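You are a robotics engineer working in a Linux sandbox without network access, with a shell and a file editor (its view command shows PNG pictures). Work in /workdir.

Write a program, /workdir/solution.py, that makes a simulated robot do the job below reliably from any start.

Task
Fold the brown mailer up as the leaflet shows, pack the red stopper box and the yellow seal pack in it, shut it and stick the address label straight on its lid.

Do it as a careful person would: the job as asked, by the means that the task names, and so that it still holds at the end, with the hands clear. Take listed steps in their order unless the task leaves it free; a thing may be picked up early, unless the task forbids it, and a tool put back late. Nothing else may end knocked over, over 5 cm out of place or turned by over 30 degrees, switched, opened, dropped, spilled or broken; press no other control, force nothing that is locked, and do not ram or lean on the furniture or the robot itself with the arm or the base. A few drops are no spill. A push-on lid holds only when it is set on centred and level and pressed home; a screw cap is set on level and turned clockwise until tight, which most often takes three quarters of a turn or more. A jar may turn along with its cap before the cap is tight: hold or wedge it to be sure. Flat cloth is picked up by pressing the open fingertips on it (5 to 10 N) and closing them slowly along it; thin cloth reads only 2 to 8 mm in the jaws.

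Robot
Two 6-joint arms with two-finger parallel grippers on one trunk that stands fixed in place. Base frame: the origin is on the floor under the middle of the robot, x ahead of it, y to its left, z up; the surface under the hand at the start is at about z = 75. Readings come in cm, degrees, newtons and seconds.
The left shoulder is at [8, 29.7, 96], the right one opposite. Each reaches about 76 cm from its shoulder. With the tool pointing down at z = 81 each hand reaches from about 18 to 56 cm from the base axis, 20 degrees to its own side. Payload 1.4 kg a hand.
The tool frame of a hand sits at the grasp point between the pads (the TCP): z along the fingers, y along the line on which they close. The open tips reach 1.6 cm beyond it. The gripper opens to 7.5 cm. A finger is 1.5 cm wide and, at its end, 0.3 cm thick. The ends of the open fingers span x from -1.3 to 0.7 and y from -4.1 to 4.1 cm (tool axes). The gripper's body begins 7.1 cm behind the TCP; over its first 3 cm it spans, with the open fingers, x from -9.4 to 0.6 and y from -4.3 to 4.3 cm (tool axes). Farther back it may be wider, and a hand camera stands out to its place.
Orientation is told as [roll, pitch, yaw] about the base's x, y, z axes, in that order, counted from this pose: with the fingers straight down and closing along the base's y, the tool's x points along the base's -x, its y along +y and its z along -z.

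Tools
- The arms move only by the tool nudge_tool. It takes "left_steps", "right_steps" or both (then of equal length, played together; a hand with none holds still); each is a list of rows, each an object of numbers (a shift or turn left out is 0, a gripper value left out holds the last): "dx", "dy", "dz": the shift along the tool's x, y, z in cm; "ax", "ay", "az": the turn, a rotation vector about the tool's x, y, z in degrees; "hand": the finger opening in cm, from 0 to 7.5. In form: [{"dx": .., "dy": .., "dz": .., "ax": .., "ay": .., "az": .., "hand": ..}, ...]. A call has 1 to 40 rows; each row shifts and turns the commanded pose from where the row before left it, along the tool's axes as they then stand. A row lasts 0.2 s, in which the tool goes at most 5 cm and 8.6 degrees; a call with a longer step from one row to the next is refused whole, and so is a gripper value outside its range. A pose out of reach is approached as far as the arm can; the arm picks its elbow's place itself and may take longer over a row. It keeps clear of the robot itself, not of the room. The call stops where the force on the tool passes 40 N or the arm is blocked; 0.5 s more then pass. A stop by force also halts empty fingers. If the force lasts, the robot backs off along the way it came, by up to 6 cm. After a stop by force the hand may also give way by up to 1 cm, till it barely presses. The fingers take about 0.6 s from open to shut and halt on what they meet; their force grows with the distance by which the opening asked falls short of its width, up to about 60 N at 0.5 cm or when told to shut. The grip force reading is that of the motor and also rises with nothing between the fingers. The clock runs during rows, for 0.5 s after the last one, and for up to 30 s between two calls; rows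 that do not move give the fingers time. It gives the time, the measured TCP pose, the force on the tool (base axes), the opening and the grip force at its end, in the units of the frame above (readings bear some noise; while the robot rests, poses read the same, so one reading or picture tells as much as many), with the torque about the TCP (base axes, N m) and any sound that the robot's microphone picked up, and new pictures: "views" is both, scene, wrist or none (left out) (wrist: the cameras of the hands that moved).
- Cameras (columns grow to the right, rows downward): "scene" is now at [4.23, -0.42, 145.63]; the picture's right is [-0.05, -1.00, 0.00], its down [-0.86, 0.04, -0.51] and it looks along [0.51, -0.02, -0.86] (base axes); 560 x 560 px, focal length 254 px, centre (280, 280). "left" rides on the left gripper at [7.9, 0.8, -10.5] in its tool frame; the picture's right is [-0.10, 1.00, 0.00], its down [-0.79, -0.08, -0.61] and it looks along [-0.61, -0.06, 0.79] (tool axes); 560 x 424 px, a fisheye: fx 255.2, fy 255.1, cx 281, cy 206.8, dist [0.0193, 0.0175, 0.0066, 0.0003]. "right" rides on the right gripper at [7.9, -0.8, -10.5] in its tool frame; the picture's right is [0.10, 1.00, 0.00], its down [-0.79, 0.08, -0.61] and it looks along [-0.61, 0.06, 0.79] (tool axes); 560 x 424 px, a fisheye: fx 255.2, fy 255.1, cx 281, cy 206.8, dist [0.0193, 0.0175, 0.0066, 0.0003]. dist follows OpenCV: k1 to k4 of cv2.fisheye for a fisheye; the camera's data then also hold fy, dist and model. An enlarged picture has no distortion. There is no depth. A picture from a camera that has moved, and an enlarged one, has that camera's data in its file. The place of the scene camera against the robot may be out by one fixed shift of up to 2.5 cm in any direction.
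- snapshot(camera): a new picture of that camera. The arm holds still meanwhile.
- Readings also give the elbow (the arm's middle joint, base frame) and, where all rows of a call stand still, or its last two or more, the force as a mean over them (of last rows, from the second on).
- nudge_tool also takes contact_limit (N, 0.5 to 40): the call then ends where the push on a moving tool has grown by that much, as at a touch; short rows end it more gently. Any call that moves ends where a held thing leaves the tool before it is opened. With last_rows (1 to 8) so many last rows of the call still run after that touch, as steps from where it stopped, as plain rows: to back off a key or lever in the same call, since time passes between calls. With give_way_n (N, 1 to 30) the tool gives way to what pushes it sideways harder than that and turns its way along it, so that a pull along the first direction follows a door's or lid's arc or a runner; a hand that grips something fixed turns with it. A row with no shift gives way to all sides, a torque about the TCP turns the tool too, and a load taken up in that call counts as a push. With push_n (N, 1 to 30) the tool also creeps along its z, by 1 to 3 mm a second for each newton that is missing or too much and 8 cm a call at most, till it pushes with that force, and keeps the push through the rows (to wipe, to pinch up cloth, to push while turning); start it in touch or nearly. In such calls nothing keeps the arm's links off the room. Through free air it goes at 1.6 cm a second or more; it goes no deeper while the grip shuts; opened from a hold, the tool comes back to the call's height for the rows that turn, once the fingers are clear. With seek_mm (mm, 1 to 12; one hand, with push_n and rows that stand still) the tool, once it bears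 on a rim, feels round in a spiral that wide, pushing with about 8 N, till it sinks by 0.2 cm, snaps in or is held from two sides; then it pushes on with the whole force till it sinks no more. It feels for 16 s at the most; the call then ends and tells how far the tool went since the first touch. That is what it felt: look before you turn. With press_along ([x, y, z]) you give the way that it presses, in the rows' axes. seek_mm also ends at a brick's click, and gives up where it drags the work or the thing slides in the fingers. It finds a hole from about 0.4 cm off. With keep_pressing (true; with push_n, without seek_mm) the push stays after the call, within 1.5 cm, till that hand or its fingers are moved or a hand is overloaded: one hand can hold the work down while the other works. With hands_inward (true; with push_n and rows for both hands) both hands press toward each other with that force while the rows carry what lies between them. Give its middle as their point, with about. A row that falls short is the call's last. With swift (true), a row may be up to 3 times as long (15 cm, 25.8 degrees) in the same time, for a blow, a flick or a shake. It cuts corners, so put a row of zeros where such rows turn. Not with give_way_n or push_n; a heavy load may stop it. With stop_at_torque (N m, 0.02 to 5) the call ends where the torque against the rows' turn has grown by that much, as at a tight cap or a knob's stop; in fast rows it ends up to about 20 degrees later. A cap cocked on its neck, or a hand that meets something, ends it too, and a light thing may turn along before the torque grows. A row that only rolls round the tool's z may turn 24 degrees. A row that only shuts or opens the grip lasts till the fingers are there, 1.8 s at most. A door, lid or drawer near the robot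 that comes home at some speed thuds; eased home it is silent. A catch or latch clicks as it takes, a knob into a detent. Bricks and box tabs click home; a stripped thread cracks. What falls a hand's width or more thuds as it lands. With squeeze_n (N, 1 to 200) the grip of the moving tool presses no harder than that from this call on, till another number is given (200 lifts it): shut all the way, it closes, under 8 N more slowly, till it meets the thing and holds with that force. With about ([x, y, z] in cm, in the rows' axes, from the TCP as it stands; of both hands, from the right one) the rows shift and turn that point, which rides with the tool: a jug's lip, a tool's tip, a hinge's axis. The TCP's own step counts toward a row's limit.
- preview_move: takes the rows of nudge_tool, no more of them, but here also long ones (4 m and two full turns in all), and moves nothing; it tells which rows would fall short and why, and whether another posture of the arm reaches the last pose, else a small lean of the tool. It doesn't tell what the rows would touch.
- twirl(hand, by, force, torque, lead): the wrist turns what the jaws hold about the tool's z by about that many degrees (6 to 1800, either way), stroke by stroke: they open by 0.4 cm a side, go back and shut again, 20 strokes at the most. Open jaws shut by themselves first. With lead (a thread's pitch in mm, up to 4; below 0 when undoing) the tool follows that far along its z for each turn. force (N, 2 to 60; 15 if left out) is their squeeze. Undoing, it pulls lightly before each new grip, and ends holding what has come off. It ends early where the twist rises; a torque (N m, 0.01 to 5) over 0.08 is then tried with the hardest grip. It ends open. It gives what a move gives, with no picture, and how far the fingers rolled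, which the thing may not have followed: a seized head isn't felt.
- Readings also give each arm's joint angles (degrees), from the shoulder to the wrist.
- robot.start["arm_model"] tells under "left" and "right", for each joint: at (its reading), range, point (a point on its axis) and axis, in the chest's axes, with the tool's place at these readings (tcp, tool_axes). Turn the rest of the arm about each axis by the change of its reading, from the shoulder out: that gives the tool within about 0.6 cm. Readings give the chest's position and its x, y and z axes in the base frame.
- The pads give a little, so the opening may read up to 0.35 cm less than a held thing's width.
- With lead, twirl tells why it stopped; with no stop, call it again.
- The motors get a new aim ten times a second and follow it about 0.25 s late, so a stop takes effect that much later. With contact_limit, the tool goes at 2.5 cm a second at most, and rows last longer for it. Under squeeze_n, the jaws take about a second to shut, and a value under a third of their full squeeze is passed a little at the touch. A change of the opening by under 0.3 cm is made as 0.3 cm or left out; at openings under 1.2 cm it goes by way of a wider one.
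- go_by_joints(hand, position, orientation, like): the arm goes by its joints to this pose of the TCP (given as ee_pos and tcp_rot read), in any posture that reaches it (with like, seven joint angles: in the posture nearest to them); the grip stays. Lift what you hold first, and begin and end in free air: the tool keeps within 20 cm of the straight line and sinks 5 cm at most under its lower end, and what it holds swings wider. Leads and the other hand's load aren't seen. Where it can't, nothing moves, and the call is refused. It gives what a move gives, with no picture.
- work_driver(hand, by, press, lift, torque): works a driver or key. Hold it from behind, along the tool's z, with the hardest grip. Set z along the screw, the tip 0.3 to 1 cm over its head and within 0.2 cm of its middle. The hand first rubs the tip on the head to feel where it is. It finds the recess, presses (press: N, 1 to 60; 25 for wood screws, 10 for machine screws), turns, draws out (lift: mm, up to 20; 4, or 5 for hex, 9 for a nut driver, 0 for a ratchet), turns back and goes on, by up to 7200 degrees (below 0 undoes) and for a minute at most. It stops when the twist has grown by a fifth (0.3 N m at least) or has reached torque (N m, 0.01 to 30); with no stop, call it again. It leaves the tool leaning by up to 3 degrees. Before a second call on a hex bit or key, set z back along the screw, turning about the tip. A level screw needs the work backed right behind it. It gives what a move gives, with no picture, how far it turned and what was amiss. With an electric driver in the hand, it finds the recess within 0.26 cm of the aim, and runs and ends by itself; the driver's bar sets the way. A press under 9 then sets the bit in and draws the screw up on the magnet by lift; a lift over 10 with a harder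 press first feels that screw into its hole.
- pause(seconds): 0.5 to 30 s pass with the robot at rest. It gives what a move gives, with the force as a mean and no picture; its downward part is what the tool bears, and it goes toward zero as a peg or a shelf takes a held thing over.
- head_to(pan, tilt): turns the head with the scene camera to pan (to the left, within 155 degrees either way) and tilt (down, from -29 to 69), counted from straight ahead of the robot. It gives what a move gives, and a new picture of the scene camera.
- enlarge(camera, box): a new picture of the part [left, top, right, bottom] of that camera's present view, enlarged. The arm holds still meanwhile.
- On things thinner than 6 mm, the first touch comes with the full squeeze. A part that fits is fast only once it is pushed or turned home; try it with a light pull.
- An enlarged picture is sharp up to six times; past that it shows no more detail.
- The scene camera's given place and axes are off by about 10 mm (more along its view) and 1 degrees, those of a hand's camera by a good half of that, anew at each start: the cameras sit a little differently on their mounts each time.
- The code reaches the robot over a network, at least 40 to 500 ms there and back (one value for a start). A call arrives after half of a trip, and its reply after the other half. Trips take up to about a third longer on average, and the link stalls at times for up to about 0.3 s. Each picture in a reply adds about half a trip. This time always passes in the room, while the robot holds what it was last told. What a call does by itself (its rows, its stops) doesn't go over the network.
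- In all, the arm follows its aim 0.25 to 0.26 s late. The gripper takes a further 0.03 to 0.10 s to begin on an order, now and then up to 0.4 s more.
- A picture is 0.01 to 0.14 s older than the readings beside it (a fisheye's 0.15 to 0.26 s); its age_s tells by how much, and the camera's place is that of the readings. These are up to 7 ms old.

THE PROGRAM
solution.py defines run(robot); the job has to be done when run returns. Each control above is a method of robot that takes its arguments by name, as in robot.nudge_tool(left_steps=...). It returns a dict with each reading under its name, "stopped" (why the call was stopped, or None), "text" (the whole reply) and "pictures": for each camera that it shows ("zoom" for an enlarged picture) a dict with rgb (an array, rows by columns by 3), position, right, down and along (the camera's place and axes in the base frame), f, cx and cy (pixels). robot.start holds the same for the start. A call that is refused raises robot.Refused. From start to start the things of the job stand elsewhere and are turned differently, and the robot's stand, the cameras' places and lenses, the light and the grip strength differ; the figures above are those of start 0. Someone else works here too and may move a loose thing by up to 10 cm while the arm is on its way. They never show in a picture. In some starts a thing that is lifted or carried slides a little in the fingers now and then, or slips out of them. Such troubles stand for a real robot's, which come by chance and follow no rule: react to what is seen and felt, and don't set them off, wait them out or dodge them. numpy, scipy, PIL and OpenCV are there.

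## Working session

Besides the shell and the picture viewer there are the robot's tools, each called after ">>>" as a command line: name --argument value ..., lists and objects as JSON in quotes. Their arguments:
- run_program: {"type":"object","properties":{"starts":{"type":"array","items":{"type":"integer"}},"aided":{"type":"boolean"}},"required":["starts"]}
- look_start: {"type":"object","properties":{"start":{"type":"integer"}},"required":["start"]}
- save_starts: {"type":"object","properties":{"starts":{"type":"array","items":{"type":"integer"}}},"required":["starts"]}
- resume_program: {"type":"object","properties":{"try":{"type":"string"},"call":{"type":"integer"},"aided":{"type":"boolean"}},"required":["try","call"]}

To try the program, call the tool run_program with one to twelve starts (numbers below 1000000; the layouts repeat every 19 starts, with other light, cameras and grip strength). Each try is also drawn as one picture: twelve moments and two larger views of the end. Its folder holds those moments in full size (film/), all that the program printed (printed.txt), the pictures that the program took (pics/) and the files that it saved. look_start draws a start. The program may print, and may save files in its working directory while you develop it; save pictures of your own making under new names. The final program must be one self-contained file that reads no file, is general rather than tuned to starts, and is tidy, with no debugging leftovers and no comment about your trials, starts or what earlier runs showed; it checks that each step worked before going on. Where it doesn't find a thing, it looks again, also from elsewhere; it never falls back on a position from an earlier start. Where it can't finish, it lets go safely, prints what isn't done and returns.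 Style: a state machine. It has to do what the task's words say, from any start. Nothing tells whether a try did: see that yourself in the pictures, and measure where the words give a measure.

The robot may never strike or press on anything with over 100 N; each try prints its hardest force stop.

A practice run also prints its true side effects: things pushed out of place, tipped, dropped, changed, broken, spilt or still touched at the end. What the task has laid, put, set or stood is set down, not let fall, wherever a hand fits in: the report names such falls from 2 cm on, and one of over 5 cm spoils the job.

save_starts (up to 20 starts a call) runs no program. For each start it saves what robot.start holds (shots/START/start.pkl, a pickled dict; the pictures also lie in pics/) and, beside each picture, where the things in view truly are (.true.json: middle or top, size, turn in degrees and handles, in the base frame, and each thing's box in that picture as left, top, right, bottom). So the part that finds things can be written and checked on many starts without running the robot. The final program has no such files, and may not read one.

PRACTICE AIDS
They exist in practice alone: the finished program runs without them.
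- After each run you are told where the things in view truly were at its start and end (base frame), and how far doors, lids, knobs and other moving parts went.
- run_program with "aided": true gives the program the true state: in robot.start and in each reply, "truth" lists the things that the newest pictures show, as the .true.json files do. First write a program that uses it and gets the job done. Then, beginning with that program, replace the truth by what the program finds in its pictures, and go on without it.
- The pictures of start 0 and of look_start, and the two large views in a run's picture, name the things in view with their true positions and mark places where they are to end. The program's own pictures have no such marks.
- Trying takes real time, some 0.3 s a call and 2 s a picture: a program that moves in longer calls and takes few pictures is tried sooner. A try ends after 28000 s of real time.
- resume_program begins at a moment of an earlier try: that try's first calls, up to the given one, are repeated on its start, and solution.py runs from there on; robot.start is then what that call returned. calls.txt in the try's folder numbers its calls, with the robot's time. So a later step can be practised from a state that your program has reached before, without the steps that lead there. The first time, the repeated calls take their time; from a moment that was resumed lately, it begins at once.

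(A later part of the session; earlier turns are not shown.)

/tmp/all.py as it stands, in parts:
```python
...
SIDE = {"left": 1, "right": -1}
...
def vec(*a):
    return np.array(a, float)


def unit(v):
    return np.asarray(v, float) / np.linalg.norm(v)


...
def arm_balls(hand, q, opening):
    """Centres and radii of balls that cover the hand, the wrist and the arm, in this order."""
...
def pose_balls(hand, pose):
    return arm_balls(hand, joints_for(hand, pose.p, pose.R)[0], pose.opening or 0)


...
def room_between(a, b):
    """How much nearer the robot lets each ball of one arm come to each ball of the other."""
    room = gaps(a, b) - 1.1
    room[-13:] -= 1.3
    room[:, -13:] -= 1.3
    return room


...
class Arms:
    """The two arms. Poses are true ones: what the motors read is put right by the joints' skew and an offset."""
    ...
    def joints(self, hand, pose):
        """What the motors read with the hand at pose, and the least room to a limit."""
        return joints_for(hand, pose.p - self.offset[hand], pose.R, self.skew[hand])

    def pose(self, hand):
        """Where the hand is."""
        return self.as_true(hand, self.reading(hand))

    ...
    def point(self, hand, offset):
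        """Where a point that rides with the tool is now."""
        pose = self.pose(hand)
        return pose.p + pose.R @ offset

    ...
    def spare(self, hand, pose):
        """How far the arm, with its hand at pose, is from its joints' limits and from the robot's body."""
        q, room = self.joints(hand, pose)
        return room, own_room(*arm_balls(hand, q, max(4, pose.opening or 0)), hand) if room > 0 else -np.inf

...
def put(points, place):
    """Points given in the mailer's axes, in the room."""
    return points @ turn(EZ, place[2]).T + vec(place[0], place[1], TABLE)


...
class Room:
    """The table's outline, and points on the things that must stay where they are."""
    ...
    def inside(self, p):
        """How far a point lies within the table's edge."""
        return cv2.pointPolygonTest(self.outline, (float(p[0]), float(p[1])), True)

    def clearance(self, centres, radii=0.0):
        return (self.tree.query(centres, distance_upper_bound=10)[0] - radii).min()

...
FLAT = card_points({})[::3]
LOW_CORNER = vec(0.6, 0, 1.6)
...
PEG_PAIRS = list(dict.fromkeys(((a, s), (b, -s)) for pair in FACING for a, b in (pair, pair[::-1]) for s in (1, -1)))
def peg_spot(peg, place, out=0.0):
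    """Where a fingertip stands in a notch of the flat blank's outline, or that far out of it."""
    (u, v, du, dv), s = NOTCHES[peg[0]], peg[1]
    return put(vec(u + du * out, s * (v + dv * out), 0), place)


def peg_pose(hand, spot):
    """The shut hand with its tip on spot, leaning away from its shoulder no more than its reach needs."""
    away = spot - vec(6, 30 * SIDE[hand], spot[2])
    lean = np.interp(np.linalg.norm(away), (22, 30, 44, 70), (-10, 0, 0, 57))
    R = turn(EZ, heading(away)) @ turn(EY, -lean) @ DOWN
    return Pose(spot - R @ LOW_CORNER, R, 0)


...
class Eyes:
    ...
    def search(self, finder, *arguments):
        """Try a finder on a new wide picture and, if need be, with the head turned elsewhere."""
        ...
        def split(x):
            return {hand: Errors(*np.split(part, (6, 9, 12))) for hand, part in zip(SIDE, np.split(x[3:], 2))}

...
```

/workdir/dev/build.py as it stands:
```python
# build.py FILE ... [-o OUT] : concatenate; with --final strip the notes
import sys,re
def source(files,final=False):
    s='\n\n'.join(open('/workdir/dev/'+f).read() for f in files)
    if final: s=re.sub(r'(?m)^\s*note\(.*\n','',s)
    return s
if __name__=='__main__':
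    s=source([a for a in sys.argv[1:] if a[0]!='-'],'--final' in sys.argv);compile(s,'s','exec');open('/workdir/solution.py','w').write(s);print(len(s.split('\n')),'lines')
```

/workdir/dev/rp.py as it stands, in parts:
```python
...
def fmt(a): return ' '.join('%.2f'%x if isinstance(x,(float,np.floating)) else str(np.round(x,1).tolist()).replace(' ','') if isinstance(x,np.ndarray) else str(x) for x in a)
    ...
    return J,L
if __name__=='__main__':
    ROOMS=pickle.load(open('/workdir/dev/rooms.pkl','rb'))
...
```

```bash
cd /workdir/dev; sed -n 175,338p fin/a_core.py
```

```text
    """The blank's panels: parent, a point on the crease, its axis and the outline (u to the lid, v to the left)."""
    tuck = [(25.24, 8.25), (29.6, 8.25), (31.15, 7.6), (31.8, 6.05)]
    ear = [(6.45, 9.48), (6.45, 14.75), (6.8, 15.1), (11.4, 15.1), (12.8, 12.65), (13, 9.48)]
    wing = [(13.5, 8.7), (14.1, 10.7), (15.3, 12.2), (16.9, 13.7), (18.6, 14.85), (22.4, 14.85), (24.55, 8.7)]
    panels = {
        "base": (None, (0, 0), EX, rectangle(-6.15, 6.15, -9.83, 9.83)),
        "front wall": ("base", (-6.15, 0), EY, rectangle(-13.15, -6.15, -9.48, 9.48)),
        "back wall": ("base", (6.15, 0), -EY, rectangle(6.15, 13.23, -9.48, 9.48)),
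        "lid": ("back wall", (13.23, 0), -EY, rectangle(13.23, 25.24, -8.7, 8.7)),
        "tuck flap": ("lid", (25.24, 0), -EY, tuck + [(u, -v) for u, v in tuck[::-1]]),
    }
    for hand, s in SIDE.items():
        for name, parent, v0, outline in (
                ("front ear", "front wall", 9.48, [(-u, v) for u, v in ear]),
                ("back ear", "back wall", 9.48, ear),
                ("lid wing", "lid", 8.7, wing),
                ("outer wall", "base", 9.83, rectangle(-6.27, 6.27, 9.83, 16.92)),
                ("wall top", hand + " outer wall", 16.92, rectangle(-5.85, 5.85, 16.92, 17.6)),
                ("inner wall", hand + " wall top", 17.6, [(-5.85, 17.6), (5.85, 17.6), (5.55, 24.35), (-5.55, 24.35)])):
            panels[f"{hand} {name}"] = (parent, (0, s * v0), s * EX, [(u, s * v) for u, v in outline])
    return {name: (parent, vec(*point, 0), axis, np.c_[outline, np.zeros(len(outline))])
            for name, (parent, point, axis, outline) in panels.items()}


PANELS = cut_out()


def fill(outline, step=1.2):
    """Points all over a flat outline."""
    low, high = outline.min(0), outline.max(0)
    grid = [(u, v, 0) for u in np.arange(low[0], high[0], step) for v in np.arange(low[1], high[1], step)]
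    shape = outline[:, :2].astype(np.float32)
    inside = [p for p in grid if cv2.pointPolygonTest(shape, (float(p[0]), float(p[1])), False) > 0]
    rim = [np.linspace(a, b, int(np.linalg.norm(b - a) / step) + 2) for a, b in zip(outline, np.roll(outline, -1, 0))]
    return np.vstack([np.reshape(inside, (-1, 3))] + rim)


FILLED = {name: fill(panel[3]) for name, panel in PANELS.items()}


def placements(origin, M, angles):
    """For each panel, the turn and shift that take it from the flat blank into the room."""
    placed = {"base": (M, origin + M[:, 2] * CARD / 2)}
    for name, (parent, point, axis, _) in list(PANELS.items())[1:]:
        R, t = placed[parent]
        bend = turn(axis, angles.get(name, 0))
        placed[name] = (R @ bend, t + R @ (point - bend @ point))
    return placed


def block_points(centre, yaw, size):
    """Points on the top and the sides of a block that stands on the table."""
    a, b, height = size
    top = fill(np.c_[rectangle(-a / 2, a / 2, -b / 2, b / 2), np.zeros(4)], 1.5)
    rim = top[(np.abs(top[:, 0]) > a / 2 - 0.01) | (np.abs(top[:, 1]) > b / 2 - 0.01)]
    points = np.vstack([top + EZ * height] + [rim + EZ * z for z in np.arange(1, height - 0.5, 1.5)])
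    return points @ turn(EZ, yaw).T + vec(*centre[:2], TABLE)


@functools.lru_cache(maxsize=None)
def hand_balls(opening):
    """Balls (x, y, z, radius in tool axes) that cover the fingers, the body and the camera."""
    balls = []
    for s in (1, -1):
        for z, thick in ((1.2, 0.3), (0, 0.6), (-1.5, 0.9), (-3.2, 1.6), (-5, 2.4), (-7, 2.8)):
            radius = max(0.5, thick / 2)
            for x in np.linspace(0.6 - radius, z - 2.2 + radius, int((2.8 - z) / (1.6 * radius)) + 1):
                balls.append((x, s * (opening + thick) / 2, z, radius))
    balls += [(x, y, -9, 1.9) for x in np.linspace(-7.8, -1, 4) for y in (-2.8, 0, 2.8)]
    balls += [(-4.4, 0, z, 3.3) for z in (-12, -15)]
    balls += [(2, 0, -11, 1), (4, 0, -11, 1), (6, 0, -11, 1), (8.8, 0, -11.6, 2.6)]
    return np.array(balls)


def arm_balls(hand, q, opening):
    """Centres and radii of balls that cover the hand, the wrist and the arm, in this order."""
    points, _, p, R = chain(hand, q)
    balls = hand_balls(round(opening, 1))
    links = [np.linspace(points[5], points[3], 3), np.linspace(points[3], points[2], 7)[1:],
             np.linspace(points[2], points[1], 7)[1:]]
    centres = np.vstack([p + balls[:, :3] @ R.T] + links)
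    return centres, np.r_[balls[:, 3], [3.8] * 3, [3.7] * 12]


def pose_balls(hand, pose):
    return arm_balls(hand, joints_for(hand, pose.p, pose.R)[0], pose.opening or 0)


def gaps(a, b):
    """The distances between the balls of two sets."""
    return cdist(a[0], b[0]) - a[1][:, None] - b[1]


def room_between(a, b):
    """How much nearer the robot lets each ball of one arm come to each ball of the other."""
    room = gaps(a, b) - 1.1
    room[-13:] -= 1.3
    room[:, -13:] -= 1.3
    return room


def own_room(centres, radii, hand):
    """How much nearer the robot lets an arm's balls come to its deck, its shoulder and its own upper arm."""
    moving, size = centres[:-6], radii[:-6]
    dx, dz = moving[:, 0] - DECK[0], moving[:, 2] - DECK[1]
    deck = np.hypot(np.maximum(dx, 0), np.maximum(dz, 0)) + np.minimum(np.maximum(dx, dz), 0) - size
    fixed = np.vstack([centres[-6:], vec(6, 30 * SIDE[hand], 88)])
    arm = cdist(moving[:-6], fixed).min(1) - size[:-6] - 3.7
    return min(deck[:-13].min() - 3.4, deck[-13:].min() - 2.4, arm.min() - 0.8)


class Obstacles:
    """What one arm has to keep clear of. Joint angles are those of the motors."""

    def __init__(self, arms, hand, points):
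        self.hand, self.skew, self.offset = hand, arms.skew[hand], arms.offset[hand]
        self.tree, self.other_arm = cKDTree(points), arms.told_balls(OTHER[hand])

    def room(self, q, opening):
        centres, radii = arm_balls(self.hand, q + self.skew, opening)
        centres += self.offset
        things = (self.tree.query(centres, distance_upper_bound=12)[0] - radii).min()
        table = (centres[:, 2] - radii).min() - TABLE
        as_read = arm_balls(self.hand, q, opening)
        return min(things, table, room_between(as_read, self.other_arm).min() - 0.4, own_room(*as_read, self.hand), 8)

    def route(self, start, goal, opening, want=3.0):
        """Joint angles to pass on the way from start to goal, with the wanted room (cm) or as much as there is."""
        ends = [(q, chain(self.hand, q), self.room(q, opening)) for q in (start, goal)]

        def pinch(a, b, give_up):
            worst = 0
            steps = np.linspace(a, b, int(np.abs(b - a).max() / 4) + 3)
            for q in steps[np.argsort(np.abs(np.linspace(-1, 1, len(steps))))]:
                need = min([want] + [room - 0.3 + np.abs(q - end).max() / 12 for end, _, room in ends])
                worst = max(worst, need - self.room(q, opening))
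                if worst >= give_up:
                    break
            return worst

        best, least = [start, goal], pinch(start, goal, np.inf)
        chance = np.random.default_rng(0)
        for attempt in range(150):
            if least <= 0:
                break
            spread = 4 + attempt / 8
            vias = []
            for _, (_, _, p, R), _ in ends:
                shift = chance.normal(0, spread / 2, 3) + vec(0, SIDE[self.hand] * 0.4, 0.7) * spread
                q, room = joints_for(self.hand, p + shift - R[:, 2] * chance.uniform(0, spread), R)
                if room > 6 and chance.random() < 0.75:
                    vias.append(q)
            if len(vias) < 2 and attempt % 2:
                middle = np.mean([start, goal], 0) + chance.normal(0, 2 * spread, 6)
                vias = [np.clip(middle, JOINT_LOW + (8, 8, 40, 8, 8, 8), JOINT_HIGH - 8)]
            route, worst = [start] + vias + [goal], 0
            for a, b in zip(route, route[1:]):
                worst = max(worst, pinch(a, b, least))
                if worst >= least:
                    break
            else:
                best, least = route, worst
        note("route", self.hand, len(best), round(least, 1)) if least > 0.3 else 0
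        return best
```

```bash
cd /workdir/dev; cat > /tmp/s1.py <<'E'
import glob,re,sys
exec(open('/workdir/dev/rp.py').read().split("if __name__")[0])
for d in sorted(glob.glob('/workdir/runs/04[5-9]_start*')):
    T=open(d+'/log.txt').read().split('\n')
    idx=[i for i,l in enumerate(T) if re.match(r'\d+ shove',l)]
    if not idx: continue
    L=pickle.load(open(d+'/log.pkl','rb'));S=pickle.load(open(d+'/states.pkl','rb'));s=list(S.values())[1][1]
    class R: start=L[0][2]
    A=Arms(R);A.skew,A.offset=s['skew'],s['offset']
    for i in idx:
        m=re.match(r'(\d+) shove (.*\)\)) (\[.*\])',T[i]);pair=eval(m[2]);goal=vec(*eval(m[3]));start=vec(*eval(re.search(r'\[.*?\]',T[i-1])[0]))
        j=next((k for k in range(i+1,len(T)) if '==' in T[k] or 'TROUBLE' in T[k]),None)
        if j is None or 'TROUBLE' in T[j]: continue
        c1=int(T[j].split()[0]);nxt=next(l for l in T[j:] if '  look' in l);got=vec(*eval(re.search(r'\[.*?\]',nxt)[0]))
        calls=[c for c in range(int(m[1]),c1) if 'left_steps' in L[c][1] and 'right_steps' in L[c][1]]
        print(d[-12:],pair,start,goal,'err',(got-goal).round(1))
        for c,pl in ((calls[1],start),(calls[-2],goal)):
            A.now.update(L[c][2]);P={h:A.point(h,LOW_CORNER) for h in SIDE};N={h:peg_spot(p,pl) for h,p in zip(SIDE,pair)}
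            o='   d %.1f'%(np.linalg.norm(P['left']-P['right'])-np.linalg.norm(N['left']-N['right']))
            for h,p in zip(SIDE,pair):
                t=unit(peg_spot(p,goal)-peg_spot(p,goal+(start-goal)*.02));F=vec(*A.now[h+'_ft_force']);lean=np.degrees(np.arccos(-A.pose(h).R[2,2]))
                o+=' | %s e %s F %s dir %s lean %.0f'%(h[0],fmt([P[h]-N[h]]),fmt([F]),fmt([t[:2]]),lean)
            print(o)
E
python /tmp/s1.py | cut -c1-175
```

```text
045_start578 (('back', 1), ('front', -1)) [43.1 -5.7 47.3] [35.  2.  0.] err [ 0.3 -0.5  2.7]
   d 0.6 | l e [0.2,0.2,-0.1] F [-3.2,5.1,4.0] dir [0.9,0.4] lean 1 | r e [-0.3,-0.7,-0.2] F [2.0,-4.3,3.8] dir [-0.8,0.5] lean 1
   d 0.4 | l e [-0.7,-0.1,-0.2] F [-2.4,0.5,5.1] dir [0.9,0.4] lean 1 | r e [0.9,-1.1,-0.1] F [0.8,-4.3,1.4] dir [-0.8,0.5] lean 4
045_start582 (('front', 1), ('tuck', -1)) [  43.2   -0.4 -114.9] [  42.5    0.8 -103.3] err [ 0.5 -0.3 -1.7]
   d 1.4 | l e [0.8,0.4,0.1] F [2.4,2.3,5.4] dir [-0.3,1.0] lean 41 | r e [-0.7,0.3,0.1] F [-4.3,-1.7,5.0] dir [0.9,-0.4] lean 11
   d 1.3 | l e [0.9,-0.4,0.1] F [4.9,-2.0,4.1] dir [-0.3,1.0] lean 35 | r e [-1.3,0.3,0.0] F [-7.1,-0.5,4.8] dir [0.9,-0.4] lean 10
045_start582 (('front', 1), ('tuck', -1)) [  43.     0.5 -105. ] [ 32.6  10.8 -62.2] err [ 1.4 -0.9 -2. ]
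   d 1.7 | l e [1.0,0.8,0.1] F [6.8,0.7,3.8] dir [-0.7,0.7] lean 37 | r e [-0.6,0.1,0.1] F [-3.5,-2.0,5.1] dir [0.6,0.8] lean 9
   d 0.4 | l e [2.7,-1.1,-0.1] F [4.7,-2.2,4.4] dir [-0.7,0.7] lean 6 | r e [-1.0,-0.7,-0.1] F [-3.9,-5.2,4.6] dir [0.6,0.8] lean 2
045_start582 (('front', 1), ('back', -1)) [ 34.    9.9 -64.2] [35.  2.  0.] err [ 0.5  0.1 -5.8]
   d 2.0 | l e [-0.0,0.6,-0.1] F [-1.0,3.4,4.8] dir [-0.7,-0.7] lean 1 | r e [-0.6,-1.4,0.1] F [-3.7,-6.4,5.3] dir [1.0,-0.0] lean 3
   d 0.3 | l e [2.0,0.9,0.0] F [3.1,3.9,6.0] dir [-0.7,-0.7] lean 5 | r e [-2.3,-1.0,-0.0] F [-3.7,-2.3,7.0] dir [1.0,-0.0] lean 6
045_start586 (('wing', 1), ('wing', -1)) [42.9 -3.3 -0.1] [35.  2.  0.] err [ 1.1 -1.9  0. ]
   d -2.0 | l e [-0.8,-1.1,0.1] F [0.5,-0.1,2.1] dir [-0.8,0.6] lean 25 | r e [-0.7,0.9,-0.1] F [-2.8,-2.5,3.7] dir [-0.8,0.6] lean 19
   d -1.3 | l e [1.4,-1.5,-0.0] F [7.4,-3.6,3.9] dir [-0.8,0.6] lean 9 | r e [1.3,-0.3,0.1] F [-0.3,-3.5,5.7] dir [-0.8,0.6] lean 10
046_start761 (('back', 1), ('front', -1)) [42.8 10.1 32.2] [35.  2.  0.] err [1.9 0.8 4.8]
   d 1.6 | l e [0.4,0.3,-0.2] F [1.2,3.5,4.7] dir [0.1,-1.0] lean 1 | r e [-0.8,-1.5,-0.0] F [-1.4,-5.8,4.5] dir [-1.0,-0.2] lean 1
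   d 1.0 | l e [0.2,1.9,-0.1] F [-3.5,8.9,5.2] dir [0.1,-1.0] lean 4 | r e [1.4,0.4,-0.0] F [2.6,-0.9,3.8] dir [-1.0,-0.2] lean 1
046_start763 (('front', 1), ('back', -1)) [  43.9    1.7 -111.7] [35.  2.  0.] err [ 12.7  -3.8 -90.4]
   d 1.2 | l e [0.4,0.8,-0.1] F [7.8,-0.3,4.0] dir [-1.0,-0.3] lean 39 | r e [-0.7,-0.7,0.0] F [-5.0,-3.1,5.2] dir [0.9,0.5] lean 2
   d -4.5 | l e [3.7,-1.7,-0.1] F [5.9,-0.6,5.7] dir [-1.0,-0.3] lean 3 | r e [-1.6,1.1,0.2] F [-7.9,-2.1,6.4] dir [0.9,0.5] lean 4
046_start763 (('front', 1), ('tuck', -1)) [ 47.7  -1.8 -90.4] [ 34.4   5.5 -43.3] err [ 1.3 -0.6 -3.3]
   d 1.6 | l e [0.4,1.2,-0.1] F [3.9,2.9,6.4] dir [-0.9,0.4] lean 41 | r e [-0.7,0.0,-0.2] F [-7.0,-3.9,2.9] dir [0.3,0.9] lean 1
   d 0.3 | l e [2.1,-0.7,-0.2] F [5.4,-0.3,4.0] dir [-0.9,0.4] lean 4 | r e [-0.7,-1.4,-0.1] F [-0.7,-5.9,7.5] dir [0.3,0.9] lean 3
046_start763 (('front', 1), ('back', -1)) [ 35.7   4.9 -46.6] [35.  2.  0.] err [ 0.5  0.  -5. ]
   d 0.9 | l e [-0.4,0.1,-0.2] F [-0.1,4.8,4.6] dir [-0.8,-0.5] lean 1 | r e [0.3,-1.1,-0.1] F [-3.6,-6.8,4.5] dir [1.0,0.2] lean 2
   d 0.2 | l e [2.4,0.8,-0.1] F [6.8,1.4,8.7] dir [-0.8,-0.5] lean 5 | r e [-3.0,-1.3,-0.0] F [-9.0,-6.2,5.4] dir [1.0,0.2] lean 7
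046_start775 (('back', 1), ('front', -1)) [39.  16.6 30.2] [35.  5.  0.] err [1.4 1.1 3. ]
   d 1.6 | l e [0.9,0.3,-0.2] F [1.3,4.2,5.0] dir [0.3,-1.0] lean 2 | r e [-0.9,-1.4,0.1] F [1.6,-4.1,5.3] dir [-0.8,-0.5] lean 1
   d 0.6 | l e [0.0,1.9,-0.2] F [-0.6,7.8,5.2] dir [0.3,-1.0] lean 3 | r e [1.4,0.7,0.1] F [2.3,1.9,6.3] dir [-0.8,-0.5] lean 2
047_start953 (('front', 1), ('back', -1)) [  44.     1.6 -112.1] [35.  2.  0.] err [ 15.2  -2.5 -92.5]
   d 1.8 | l e [0.5,0.9,-0.1] F [4.9,0.1,4.5] dir [-1.0,-0.3] lean 39 | r e [-1.2,-1.0,0.1] F [-5.8,-1.5,4.7] dir [0.9,0.5] lean 3
   d -7.0 | l e [4.3,-1.3,-0.1] F [6.3,0.9,6.3] dir [-1.0,-0.3] lean 3 | r e [-3.2,3.5,0.3] F [-7.7,0.9,3.3] dir [0.9,0.5] lean 10
047_start958 (('back', 1), ('front', -1)) [43.2 -5.7 47.3] [35.  2.  0.] err [ 0.5 -0.5  2.5]
   d 0.5 | l e [0.2,0.2,-0.1] F [-2.3,4.2,2.5] dir [0.9,0.4] lean 1 | r e [-0.4,-0.6,-0.2] F [-0.6,-4.5,1.9] dir [-0.8,0.5] lean 1
   d 0.4 | l e [-0.4,-0.1,-0.2] F [-3.3,0.7,5.3] dir [0.9,0.4] lean 1 | r e [0.9,-1.0,-0.1] F [5.2,-2.9,3.6] dir [-0.8,0.5] lean 4
047_start962 (('front', -1), ('wing', 1)) [  43.7   -4.6 -129.4] [  43.1   -4.9 -123.5] err [ 0.5  0.5 -5.3]
   d 1.8 | l e [-0.1,1.2,0.0] F [-4.4,8.1,6.3] dir [-0.9,-0.5] lean 2 | r e [0.9,-0.4,-0.2] F [4.6,-3.8,4.5] dir [1.0,-0.1] lean 2
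   d 1.2 | l e [1.2,1.4,0.0] F [4.1,2.4,4.2] dir [-0.9,-0.5] lean 3 | r e [-0.2,-0.3,-0.2] F [-6.4,-3.8,4.5] dir [1.0,-0.1] lean 1
047_start962 (('front', -1), ('wing', 1)) [  43.6   -4.4 -128.8] [  41.4   -3.7 -117. ] err [ 1.1 -0.2 -5.9]
   d 1.8 | l e [-0.1,1.1,0.0] F [-2.0,5.9,5.7] dir [-1.0,-0.3] lean 2 | r e [0.9,-0.5,-0.2] F [3.4,-4.5,2.9] dir [0.7,0.7] lean 2
   d 0.7 | l e [2.1,0.6,0.0] F [6.0,2.2,5.0] dir [-1.0,-0.3] lean 4 | r e [-0.0,-1.1,-0.2] F [-2.5,-4.9,2.9] dir [0.7,0.7] lean 2
047_start962 (('front', -1), ('wing', 1)) [  42.5   -3.9 -122.9] [ 41.7   6.9 -90.3] err [ 2.  -2.2 -5.1]
   d 2.0 | l e [-0.3,1.2,0.0] F [-2.4,6.5,5.7] dir [-0.9,0.4] lean 2 | r e [1.0,-0.4,-0.2] F [2.3,-4.6,5.8] dir [0.4,0.9] lean 2
   d -0.4 | l e [2.0,-0.7,0.0] F [1.8,0.0,5.3] dir [-0.9,0.4] lean 1 | r e [-0.2,-2.7,-0.1] F [-4.1,-7.4,6.5] dir [0.4,0.9] lean 16
047_start962 (('front', -1), ('wing', 1)) [ 43.7   4.7 -95.4] [ 41.7   6.9 -73.4] err [ 0.9  0.  -0.9]
   d 2.2 | l e [-0.8,1.4,0.1] F [-3.0,3.2,5.1] dir [-0.6,-0.8] lean 5 | r e [0.6,-0.3,-0.1] F [3.0,-2.6,3.8] dir [0.2,1.0] lean 18
   d -0.8 | l e [1.1,1.0,0.1] F [2.7,4.2,10.2] dir [-0.6,-0.8] lean 4 | r e [-0.6,-1.1,-0.0] F [4.2,-0.8,4.2] dir [0.2,1.0] lean 27
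047_start962 (('front', 1), ('back', -1)) [ 42.6   6.9 -74.3] [35.  2.  0.] err [ 0.8  0.  -4.6]
   d 2.6 | l e [0.2,1.5,-0.1] F [1.8,4.3,5.1] dir [-0.9,-0.4] lean 15 | r e [-1.0,-1.2,0.0] F [-0.6,-3.0,4.5] dir [1.0,0.3] lean 3
   d 0.2 | l e [2.4,1.0,0.0] F [3.2,5.5,5.1] dir [-0.9,-0.4] lean 6 | r e [-2.4,-0.9,-0.1] F [-5.4,-4.0,9.6] dir [1.0,0.3] lean 5
047_start965 (('back', 1), ('front', -1)) [39.2 16.5 30. ] [35.  5.  0.] err [1.9 1.3 2.9]
   d 1.8 | l e [0.9,0.4,-0.2] F [1.0,3.5,3.7] dir [0.3,-1.0] lean 2 | r e [-1.0,-1.5,0.1] F [2.0,-2.6,5.0] dir [-0.8,-0.5] lean 0
   d 0.1 | l e [0.3,2.4,-0.2] F [1.3,6.6,3.6] dir [0.3,-1.0] lean 5 | r e [2.5,1.3,0.1] F [3.2,1.5,6.6] dir [-0.8,-0.5] lean 5
047_start966 (('wing', 1), ('wing', -1)) [42.9 -3.3 -0.3] [35.  2.  0.] err [ 1.4 -1.9  0.6]
   d 1.4 | l e [-0.6,0.7,0.0] F [3.9,1.6,6.8] dir [-0.8,0.6] lean 23 | r e [-0.5,-0.6,-0.1] F [-0.5,-3.8,4.4] dir [-0.8,0.6] lean 18
   d -1.2 | l e [1.9,-1.3,-0.0] F [5.5,-3.2,4.7] dir [-0.8,0.6] lean 9 | r e [1.6,-0.1,0.1] F [9.0,-0.6,4.1] dir [-0.8,0.6] lean 11
```

```bash
cd /workdir/dev; cat > /tmp/s2.py <<'E'
exec(open('/workdir/dev/rp.py').read().split("if __name__")[0])
def load(d):
    L=pickle.load(open(d+'/log.pkl','rb'));S=pickle.load(open(d+'/states.pkl','rb'));s=list(S.values())[1][1]
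    class R: start=L[0][2]
    A=Arms(R);A.skew,A.offset=s['skew'],s['offset'];return Room(A,*s['room'])
if __name__=='__main__':
  room=load('/workdir/runs/047_start953')
  for place in (vec(50.2,-.5,-92.5),vec(44,1.6,-112)):
   print(place,room.clearance(put(FLAT,place)))
   for pair in PEG_PAIRS:
    o=[];poses={}
    for hand,peg in zip(SIDE,pair):
        spot=peg_spot(peg,place,2.5);p=poses[hand]=peg_pose(hand,spot)
        o+=['|',spot[:2],'in',room.inside(spot),'lean',round(np.degrees(np.arccos(-p.R[2,2]))),'sp',vec(*room.arms.spare(hand,p)),'cl',room.clearance(*pose_balls(hand,p))]
    b=room_between(*(arm_balls(hand,room.arms.joints(hand,pose)[0],0) for hand,pose in poses.items())).min()
    if b>-3: print(pair,fmt(o),'arms %.1f'%b)
E
python /tmp/s2.py | cut -c1-200; sed -n '/^28 shove/,/^45 shove/p' /workdir/runs/047_start962/log.txt | cut -c1-170;  grep -v '^[0-9]*    \.' /workdir/runs/047_start956/log.txt | awk '/== raise_front_wall 1/{f=1} /== fold_front_ears 1/{f=0} f' | cut -c1-170
```

```text
[ 50.2  -0.5 -92.5] 1.0119669845646209
(('front', 1), ('back', -1)) | [67.9,7.4] in 20.59 lean 48 sp [26.4,20.6] cl inf | [32.5,-8.4] in 11.99 lean 0 sp [36.8,9.0] cl inf arms 11.2
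(('front', -1), ('back', 1)) | [33.2,8.9] in 12.74 lean 0 sp [38.8,9.9] cl inf | [67.2,-9.9] in 21.34 lean 45 sp [31.3,20.4] cl 0.58 arms 12.6
(('tuck', 1), ('front', -1)) | [59.8,-27.7] in 28.73 lean 57 sp [-71.9,-inf] cl 5.83 | [33.2,8.9] in 12.74 lean 8 sp [21.2,10.1] cl inf arms -2.4
(('front', 1), ('tuck', -1)) | [67.9,7.4] in 20.59 lean 48 sp [26.4,20.6] cl inf | [38.3,-26.7] in 17.79 lean 0 sp [50.1,12.6] cl 4.85 arms 28.5
(('front', -1), ('tuck', 1)) | [33.2,8.9] in 12.74 lean 0 sp [38.8,9.9] cl inf | [59.8,-27.7] in 28.73 lean 22 sp [38.1,20.2] cl 0.28 arms 23.2
(('front', 1), ('wing', -1)) | [67.9,7.4] in 20.59 lean 48 sp [26.4,20.6] cl inf | [36.0,-14.4] in 15.51 lean 0 sp [48.1,11.4] cl inf arms 16.4
(('front', -1), ('wing', 1)) | [33.2,8.9] in 12.74 lean 0 sp [38.8,9.9] cl inf | [63.1,-15.6] in 25.37 lean 33 sp [36.7,20.3] cl 1.34 arms 15.5
(('wing', 1), ('wing', -1)) | [63.1,-15.6] in 25.37 lean 57 sp [-14.9,-inf] cl 5.20 | [36.0,-14.4] in 15.51 lean 0 sp [48.1,11.4] cl inf arms 1.3
(('wing', -1), ('wing', 1)) | [36.0,-14.4] in 15.51 lean 21 sp [20.7,11.7] cl inf | [63.1,-15.6] in 25.37 lean 33 sp [36.7,20.3] cl 1.34 arms 1.1
[  44.     1.6 -112. ] 4.580161053244028
(('back', -1), ('front', 1)) | [24.7,0.1] in 4.17 lean 0 sp [18.8,4.2] cl inf | [63.3,3.1] in 25.17 lean 49 sp [27.8,19.6] cl inf arms 0.1
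(('front', 1), ('back', -1)) | [63.3,3.1] in 25.17 lean 42 sp [30.8,20.4] cl inf | [24.7,0.1] in 4.17 lean 0 sp [18.1,3.8] cl inf arms 3.1
(('front', -1), ('back', 1)) | [31.2,16.1] in 10.65 lean 2 sp [47.5,7.5] cl inf | [56.8,-12.9] in 31.65 lean 21 sp [37.6,20.3] cl 5.12 arms 19.9
(('front', 1), ('tuck', -1)) | [63.3,3.1] in 25.17 lean 42 sp [30.8,20.4] cl inf | [24.0,-19.2] in 3.52 lean 10 sp [44.8,3.4] cl inf arms 17.6
(('front', -1), ('tuck', 1)) | [31.2,16.1] in 10.65 lean 2 sp [47.5,7.5] cl inf | [44.0,-27.2] in 23.46 lean 0 sp [41.3,17.2] cl 1.82 arms 29.6
(('front', 1), ('wing', -1)) | [63.3,3.1] in 25.17 lean 42 sp [30.8,20.4] cl inf | [26.0,-6.8] in 5.48 lean 0 sp [26.9,4.0] cl inf arms 8.6
(('front', -1), ('wing', 1)) | [31.2,16.1] in 10.65 lean 2 sp [47.5,7.5] cl inf | [51.2,-16.9] in 30.65 lean 7 sp [33.9,17.7] cl 7.86 arms 21.6
(('wing', -1), ('wing', 1)) | [26.0,-6.8] in 5.48 lean 0 sp [15.3,5.7] cl inf | [51.2,-16.9] in 30.65 lean 7 sp [33.9,17.7] cl 7.86 arms 2.0
28 shove (('front', -1), ('wing', 1)) [43.1,-4.9,-123.5]
29 item yellow seal pack [61.5,17.2,-80.9] 1.80 0.84
29 aside yellow seal pack ('left', Grasp(lean=38, back=0, askew=0, roll=0, end=0)) [61.5,17.2,-80.9] [65.5,29.0,-41.0]
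30    . l t77 tip [61.6,17.3,80.5] F [-5.5,0.8,0.6] o 7.49
31    . l t78 tip [62.2,17.0,81.2] F [2.7,0.3,0.4] o 7.49
32    . l t79 tip [61.5,17.0,79.7] F [4.9,1.0,-0.1] o 7.49
33    . l t80 tip [62.2,17.0,81.8] F [-4.3,-0.4,0.6] o 7.49
34 wrist yellow seal pack [62.3,16.9,-80.0] 1.80 0.87
34 below yellow seal pack [61.5,17.2,-80.9] [0.4,0.7,0.9]
35    . l t82 tip [63.1,16.7,81.6] F [-3.6,1.0,0.2] o 7.49
36    . l t84 tip [61.5,16.9,79.3] F [6.7,0.1,-0.4] o 7.49
37   !! left hand out of reach, approached as far as the arm can row 3 (row 3: the arm can't take that pose from this posture; short by 0.6 cm and 0.0 degrees)
37    . l t86 tip [63.2,16.8,82.3] F [-3.3,0.8,0.1] o 7.49
38    . l t87 tip [60.9,17.1,79.2] F [-25.1,2.2,-2.5] o 7.49
39   !! left hand out of reach, approached as far as the arm can row 1 (row 1: the arm can't take that pose from this posture; short by 0.4 cm and 0.0 degrees)
39    . l t88 tip [60.6,17.0,78.4] F [-11.4,1.7,-1.9] o 7.49
39 TROUBLE a pose was out of reach 
40    . l t90 tip [60.1,17.2,78.0] F [6.0,-1.4,-0.2] o 7.49
41    . l t91 tip [60.3,17.1,78.1] F [3.5,-0.4,-0.6] o 7.49
42   !! left hand out of reach, approached as far as the arm can row 7 (row 7: the arm can't take that pose from this posture; short by 1.0 cm and 0.0 degrees)
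42    . l t93 tip [59.1,19.6,79.5] F [-1.8,0.0,-4.7] o 7.49
43    . l t98 tip [21.4,40.2,98.2] F [2.0,-0.4,1.0] o 0.00
44 anchored left [-0.1,-0.1,-0.1]
44 == fold_back_ears 2 t 98.60
45   look 0.64 [43.7,-4.6,-129.4] left back ear 1 right back ear -1
45 shove (('front', -1), ('wing', 1)) [43.1,-4.9,-123.5]
145 == raise_front_wall 1 t 287.70
146   look 0.64 [30.1,1.8,-4.9] front wall 39
147 item yellow seal pack [52.6,32.8,44.1] 1.80 0.79
148 item red stopper box [37.0,-49.1,46.2] 2.80 0.33
150 item red stopper box [22.0,21.7,-94.4] 2.80 0.38
151 item red stopper box [44.7,-49.5,-5.0] 2.80 0.40
152 item red stopper box [36.8,-50.0,75.0] 2.80 0.40
154 item red stopper box [20.6,22.0,-85.0] 2.80 0.53
155 item red stopper box [44.7,-49.2,-2.2] 2.80 0.41
156 item red stopper box [37.1,-50.2,86.9] 2.80 0.42
158 item red stopper box [20.9,21.4,-87.5] 2.80 0.54
159 item red stopper box [44.6,-49.7,-1.6] 2.80 0.41
160 item red stopper box [37.2,-50.5,90.9] 2.80 0.43
162 item red stopper box [20.8,21.9,-80.0] 2.80 0.68
165   preview  cm and 0.0 degrees; no clear posture reaches the last pose from here; it does with the tool turned by [1.0, 26.0, -15.0] degrees about the base axes)
166   preview cm and 0.0 degrees; no clear posture reaches the last pose from here; it does with the tool turned by [-4.0, 26.0, -15.0] degrees about the base axes)
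167   preview  cm and 0.0 degrees; no clear posture reaches the last pose from here; it does with the tool turned by [-2.0, 13.0, -6.0] degrees about the base axes)
168   preview 1 cm and 0.0 degrees; no clear posture reaches the last pose from here; it does with the tool turned by [1.0, 13.0, -8.0] degrees about the base axes)
169   preview 1 cm and 0.0 degrees; no clear posture reaches the last pose from here; it does with the tool turned by [-2.0, 15.0, 3.0] degrees about the base axes)
170   preview 7 cm and 0.0 degrees; no clear posture reaches the last pose from here; it does with the tool turned by [-7.0, 13.0, 0.0] degrees about the base axes)
172   preview 1 cm and 3.0 degrees; no clear posture reaches the last pose from here; it does with the tool turned by [-2.0, 13.0, 7.0] degrees about the base axes)
173   preview every row is in reach
173 aside red stopper box ('right', Grasp(lean=38, back=1, askew=0, roll=10, end=180)) [20.8,21.9,-80.0] None
175   look 0.64 [30.1,1.8,-4.9]
180   T M [39.4,4.9,75.2] -1.0 0; red st [20.8,22.5,76.4] 101.0 0; Lbear 89
180   look 0.59 [39.4,5.0,-0.9]
188   T M [39.4,4.9,75.1] 0.0 0; Lbear 90
188   look 0.74 [39.4,5.0,-0.7] front wall 0
188 TROUBLE the front wall did not come up 
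192   !! right hand out of reach, approached as far as the arm can row 3 (row 3: the arm would meet the robot's body; short by 0.5 cm and 0.0 degrees)
193   !! right hand out of reach, approached as far as the arm can row 2 (row 2: the arm would meet the robot's body; short by 0.9 cm and 0.0 degrees)
196 anchored right [0.0,-0.0,0.1]
197 == raise_front_wall 2 t 374.70
198   look 0.77 [39.4,5.0,-0.7] front wall -0
199 item yellow seal pack [52.6,32.8,44.1] 1.80 0.79
200 item red stopper box [21.1,22.5,-79.1] 2.80 0.45
202 item red stopper box [21.1,22.4,-74.4] 2.80 0.49
203 item red stopper box [44.7,-49.2,-9.4] 2.80 0.39
204 item red stopper box [38.2,-49.4,0.0] 2.80 0.42
206 item red stopper box [21.0,22.8,-77.5] 2.80 0.58
207 item red stopper box [38.2,-49.2,0.3] 2.80 0.43
208 item red stopper box [44.7,-49.3,-0.9] 2.80 0.42
210 item red stopper box [21.0,22.3,-78.1] 2.80 0.61
213   look 0.82 [39.4,5.0,-0.7]
216   T M [39.4,5.0,75.2] -1.0 0
216   look 0.82 [39.3,5.0,-1.0]
226   T M [40.3,4.6,75.1] 1.0 0; fwall 35; Louter 1; Lbear 92
226   look 0.67 [40.3,4.6,0.6] front wall 34
232   T fwall 38; Louter 0
232   look 0.64 [40.3,4.6,0.8] front wall 37
239   T Lfear -41; Rfear -41; fwall 92
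239   look 0.78 [40.4,4.6,0.8] left front ear -38 right front ear -41
239 == raise_front_wall 3 t 468.70
240   look 0.78 [40.4,4.6,0.8] front wall 91
```

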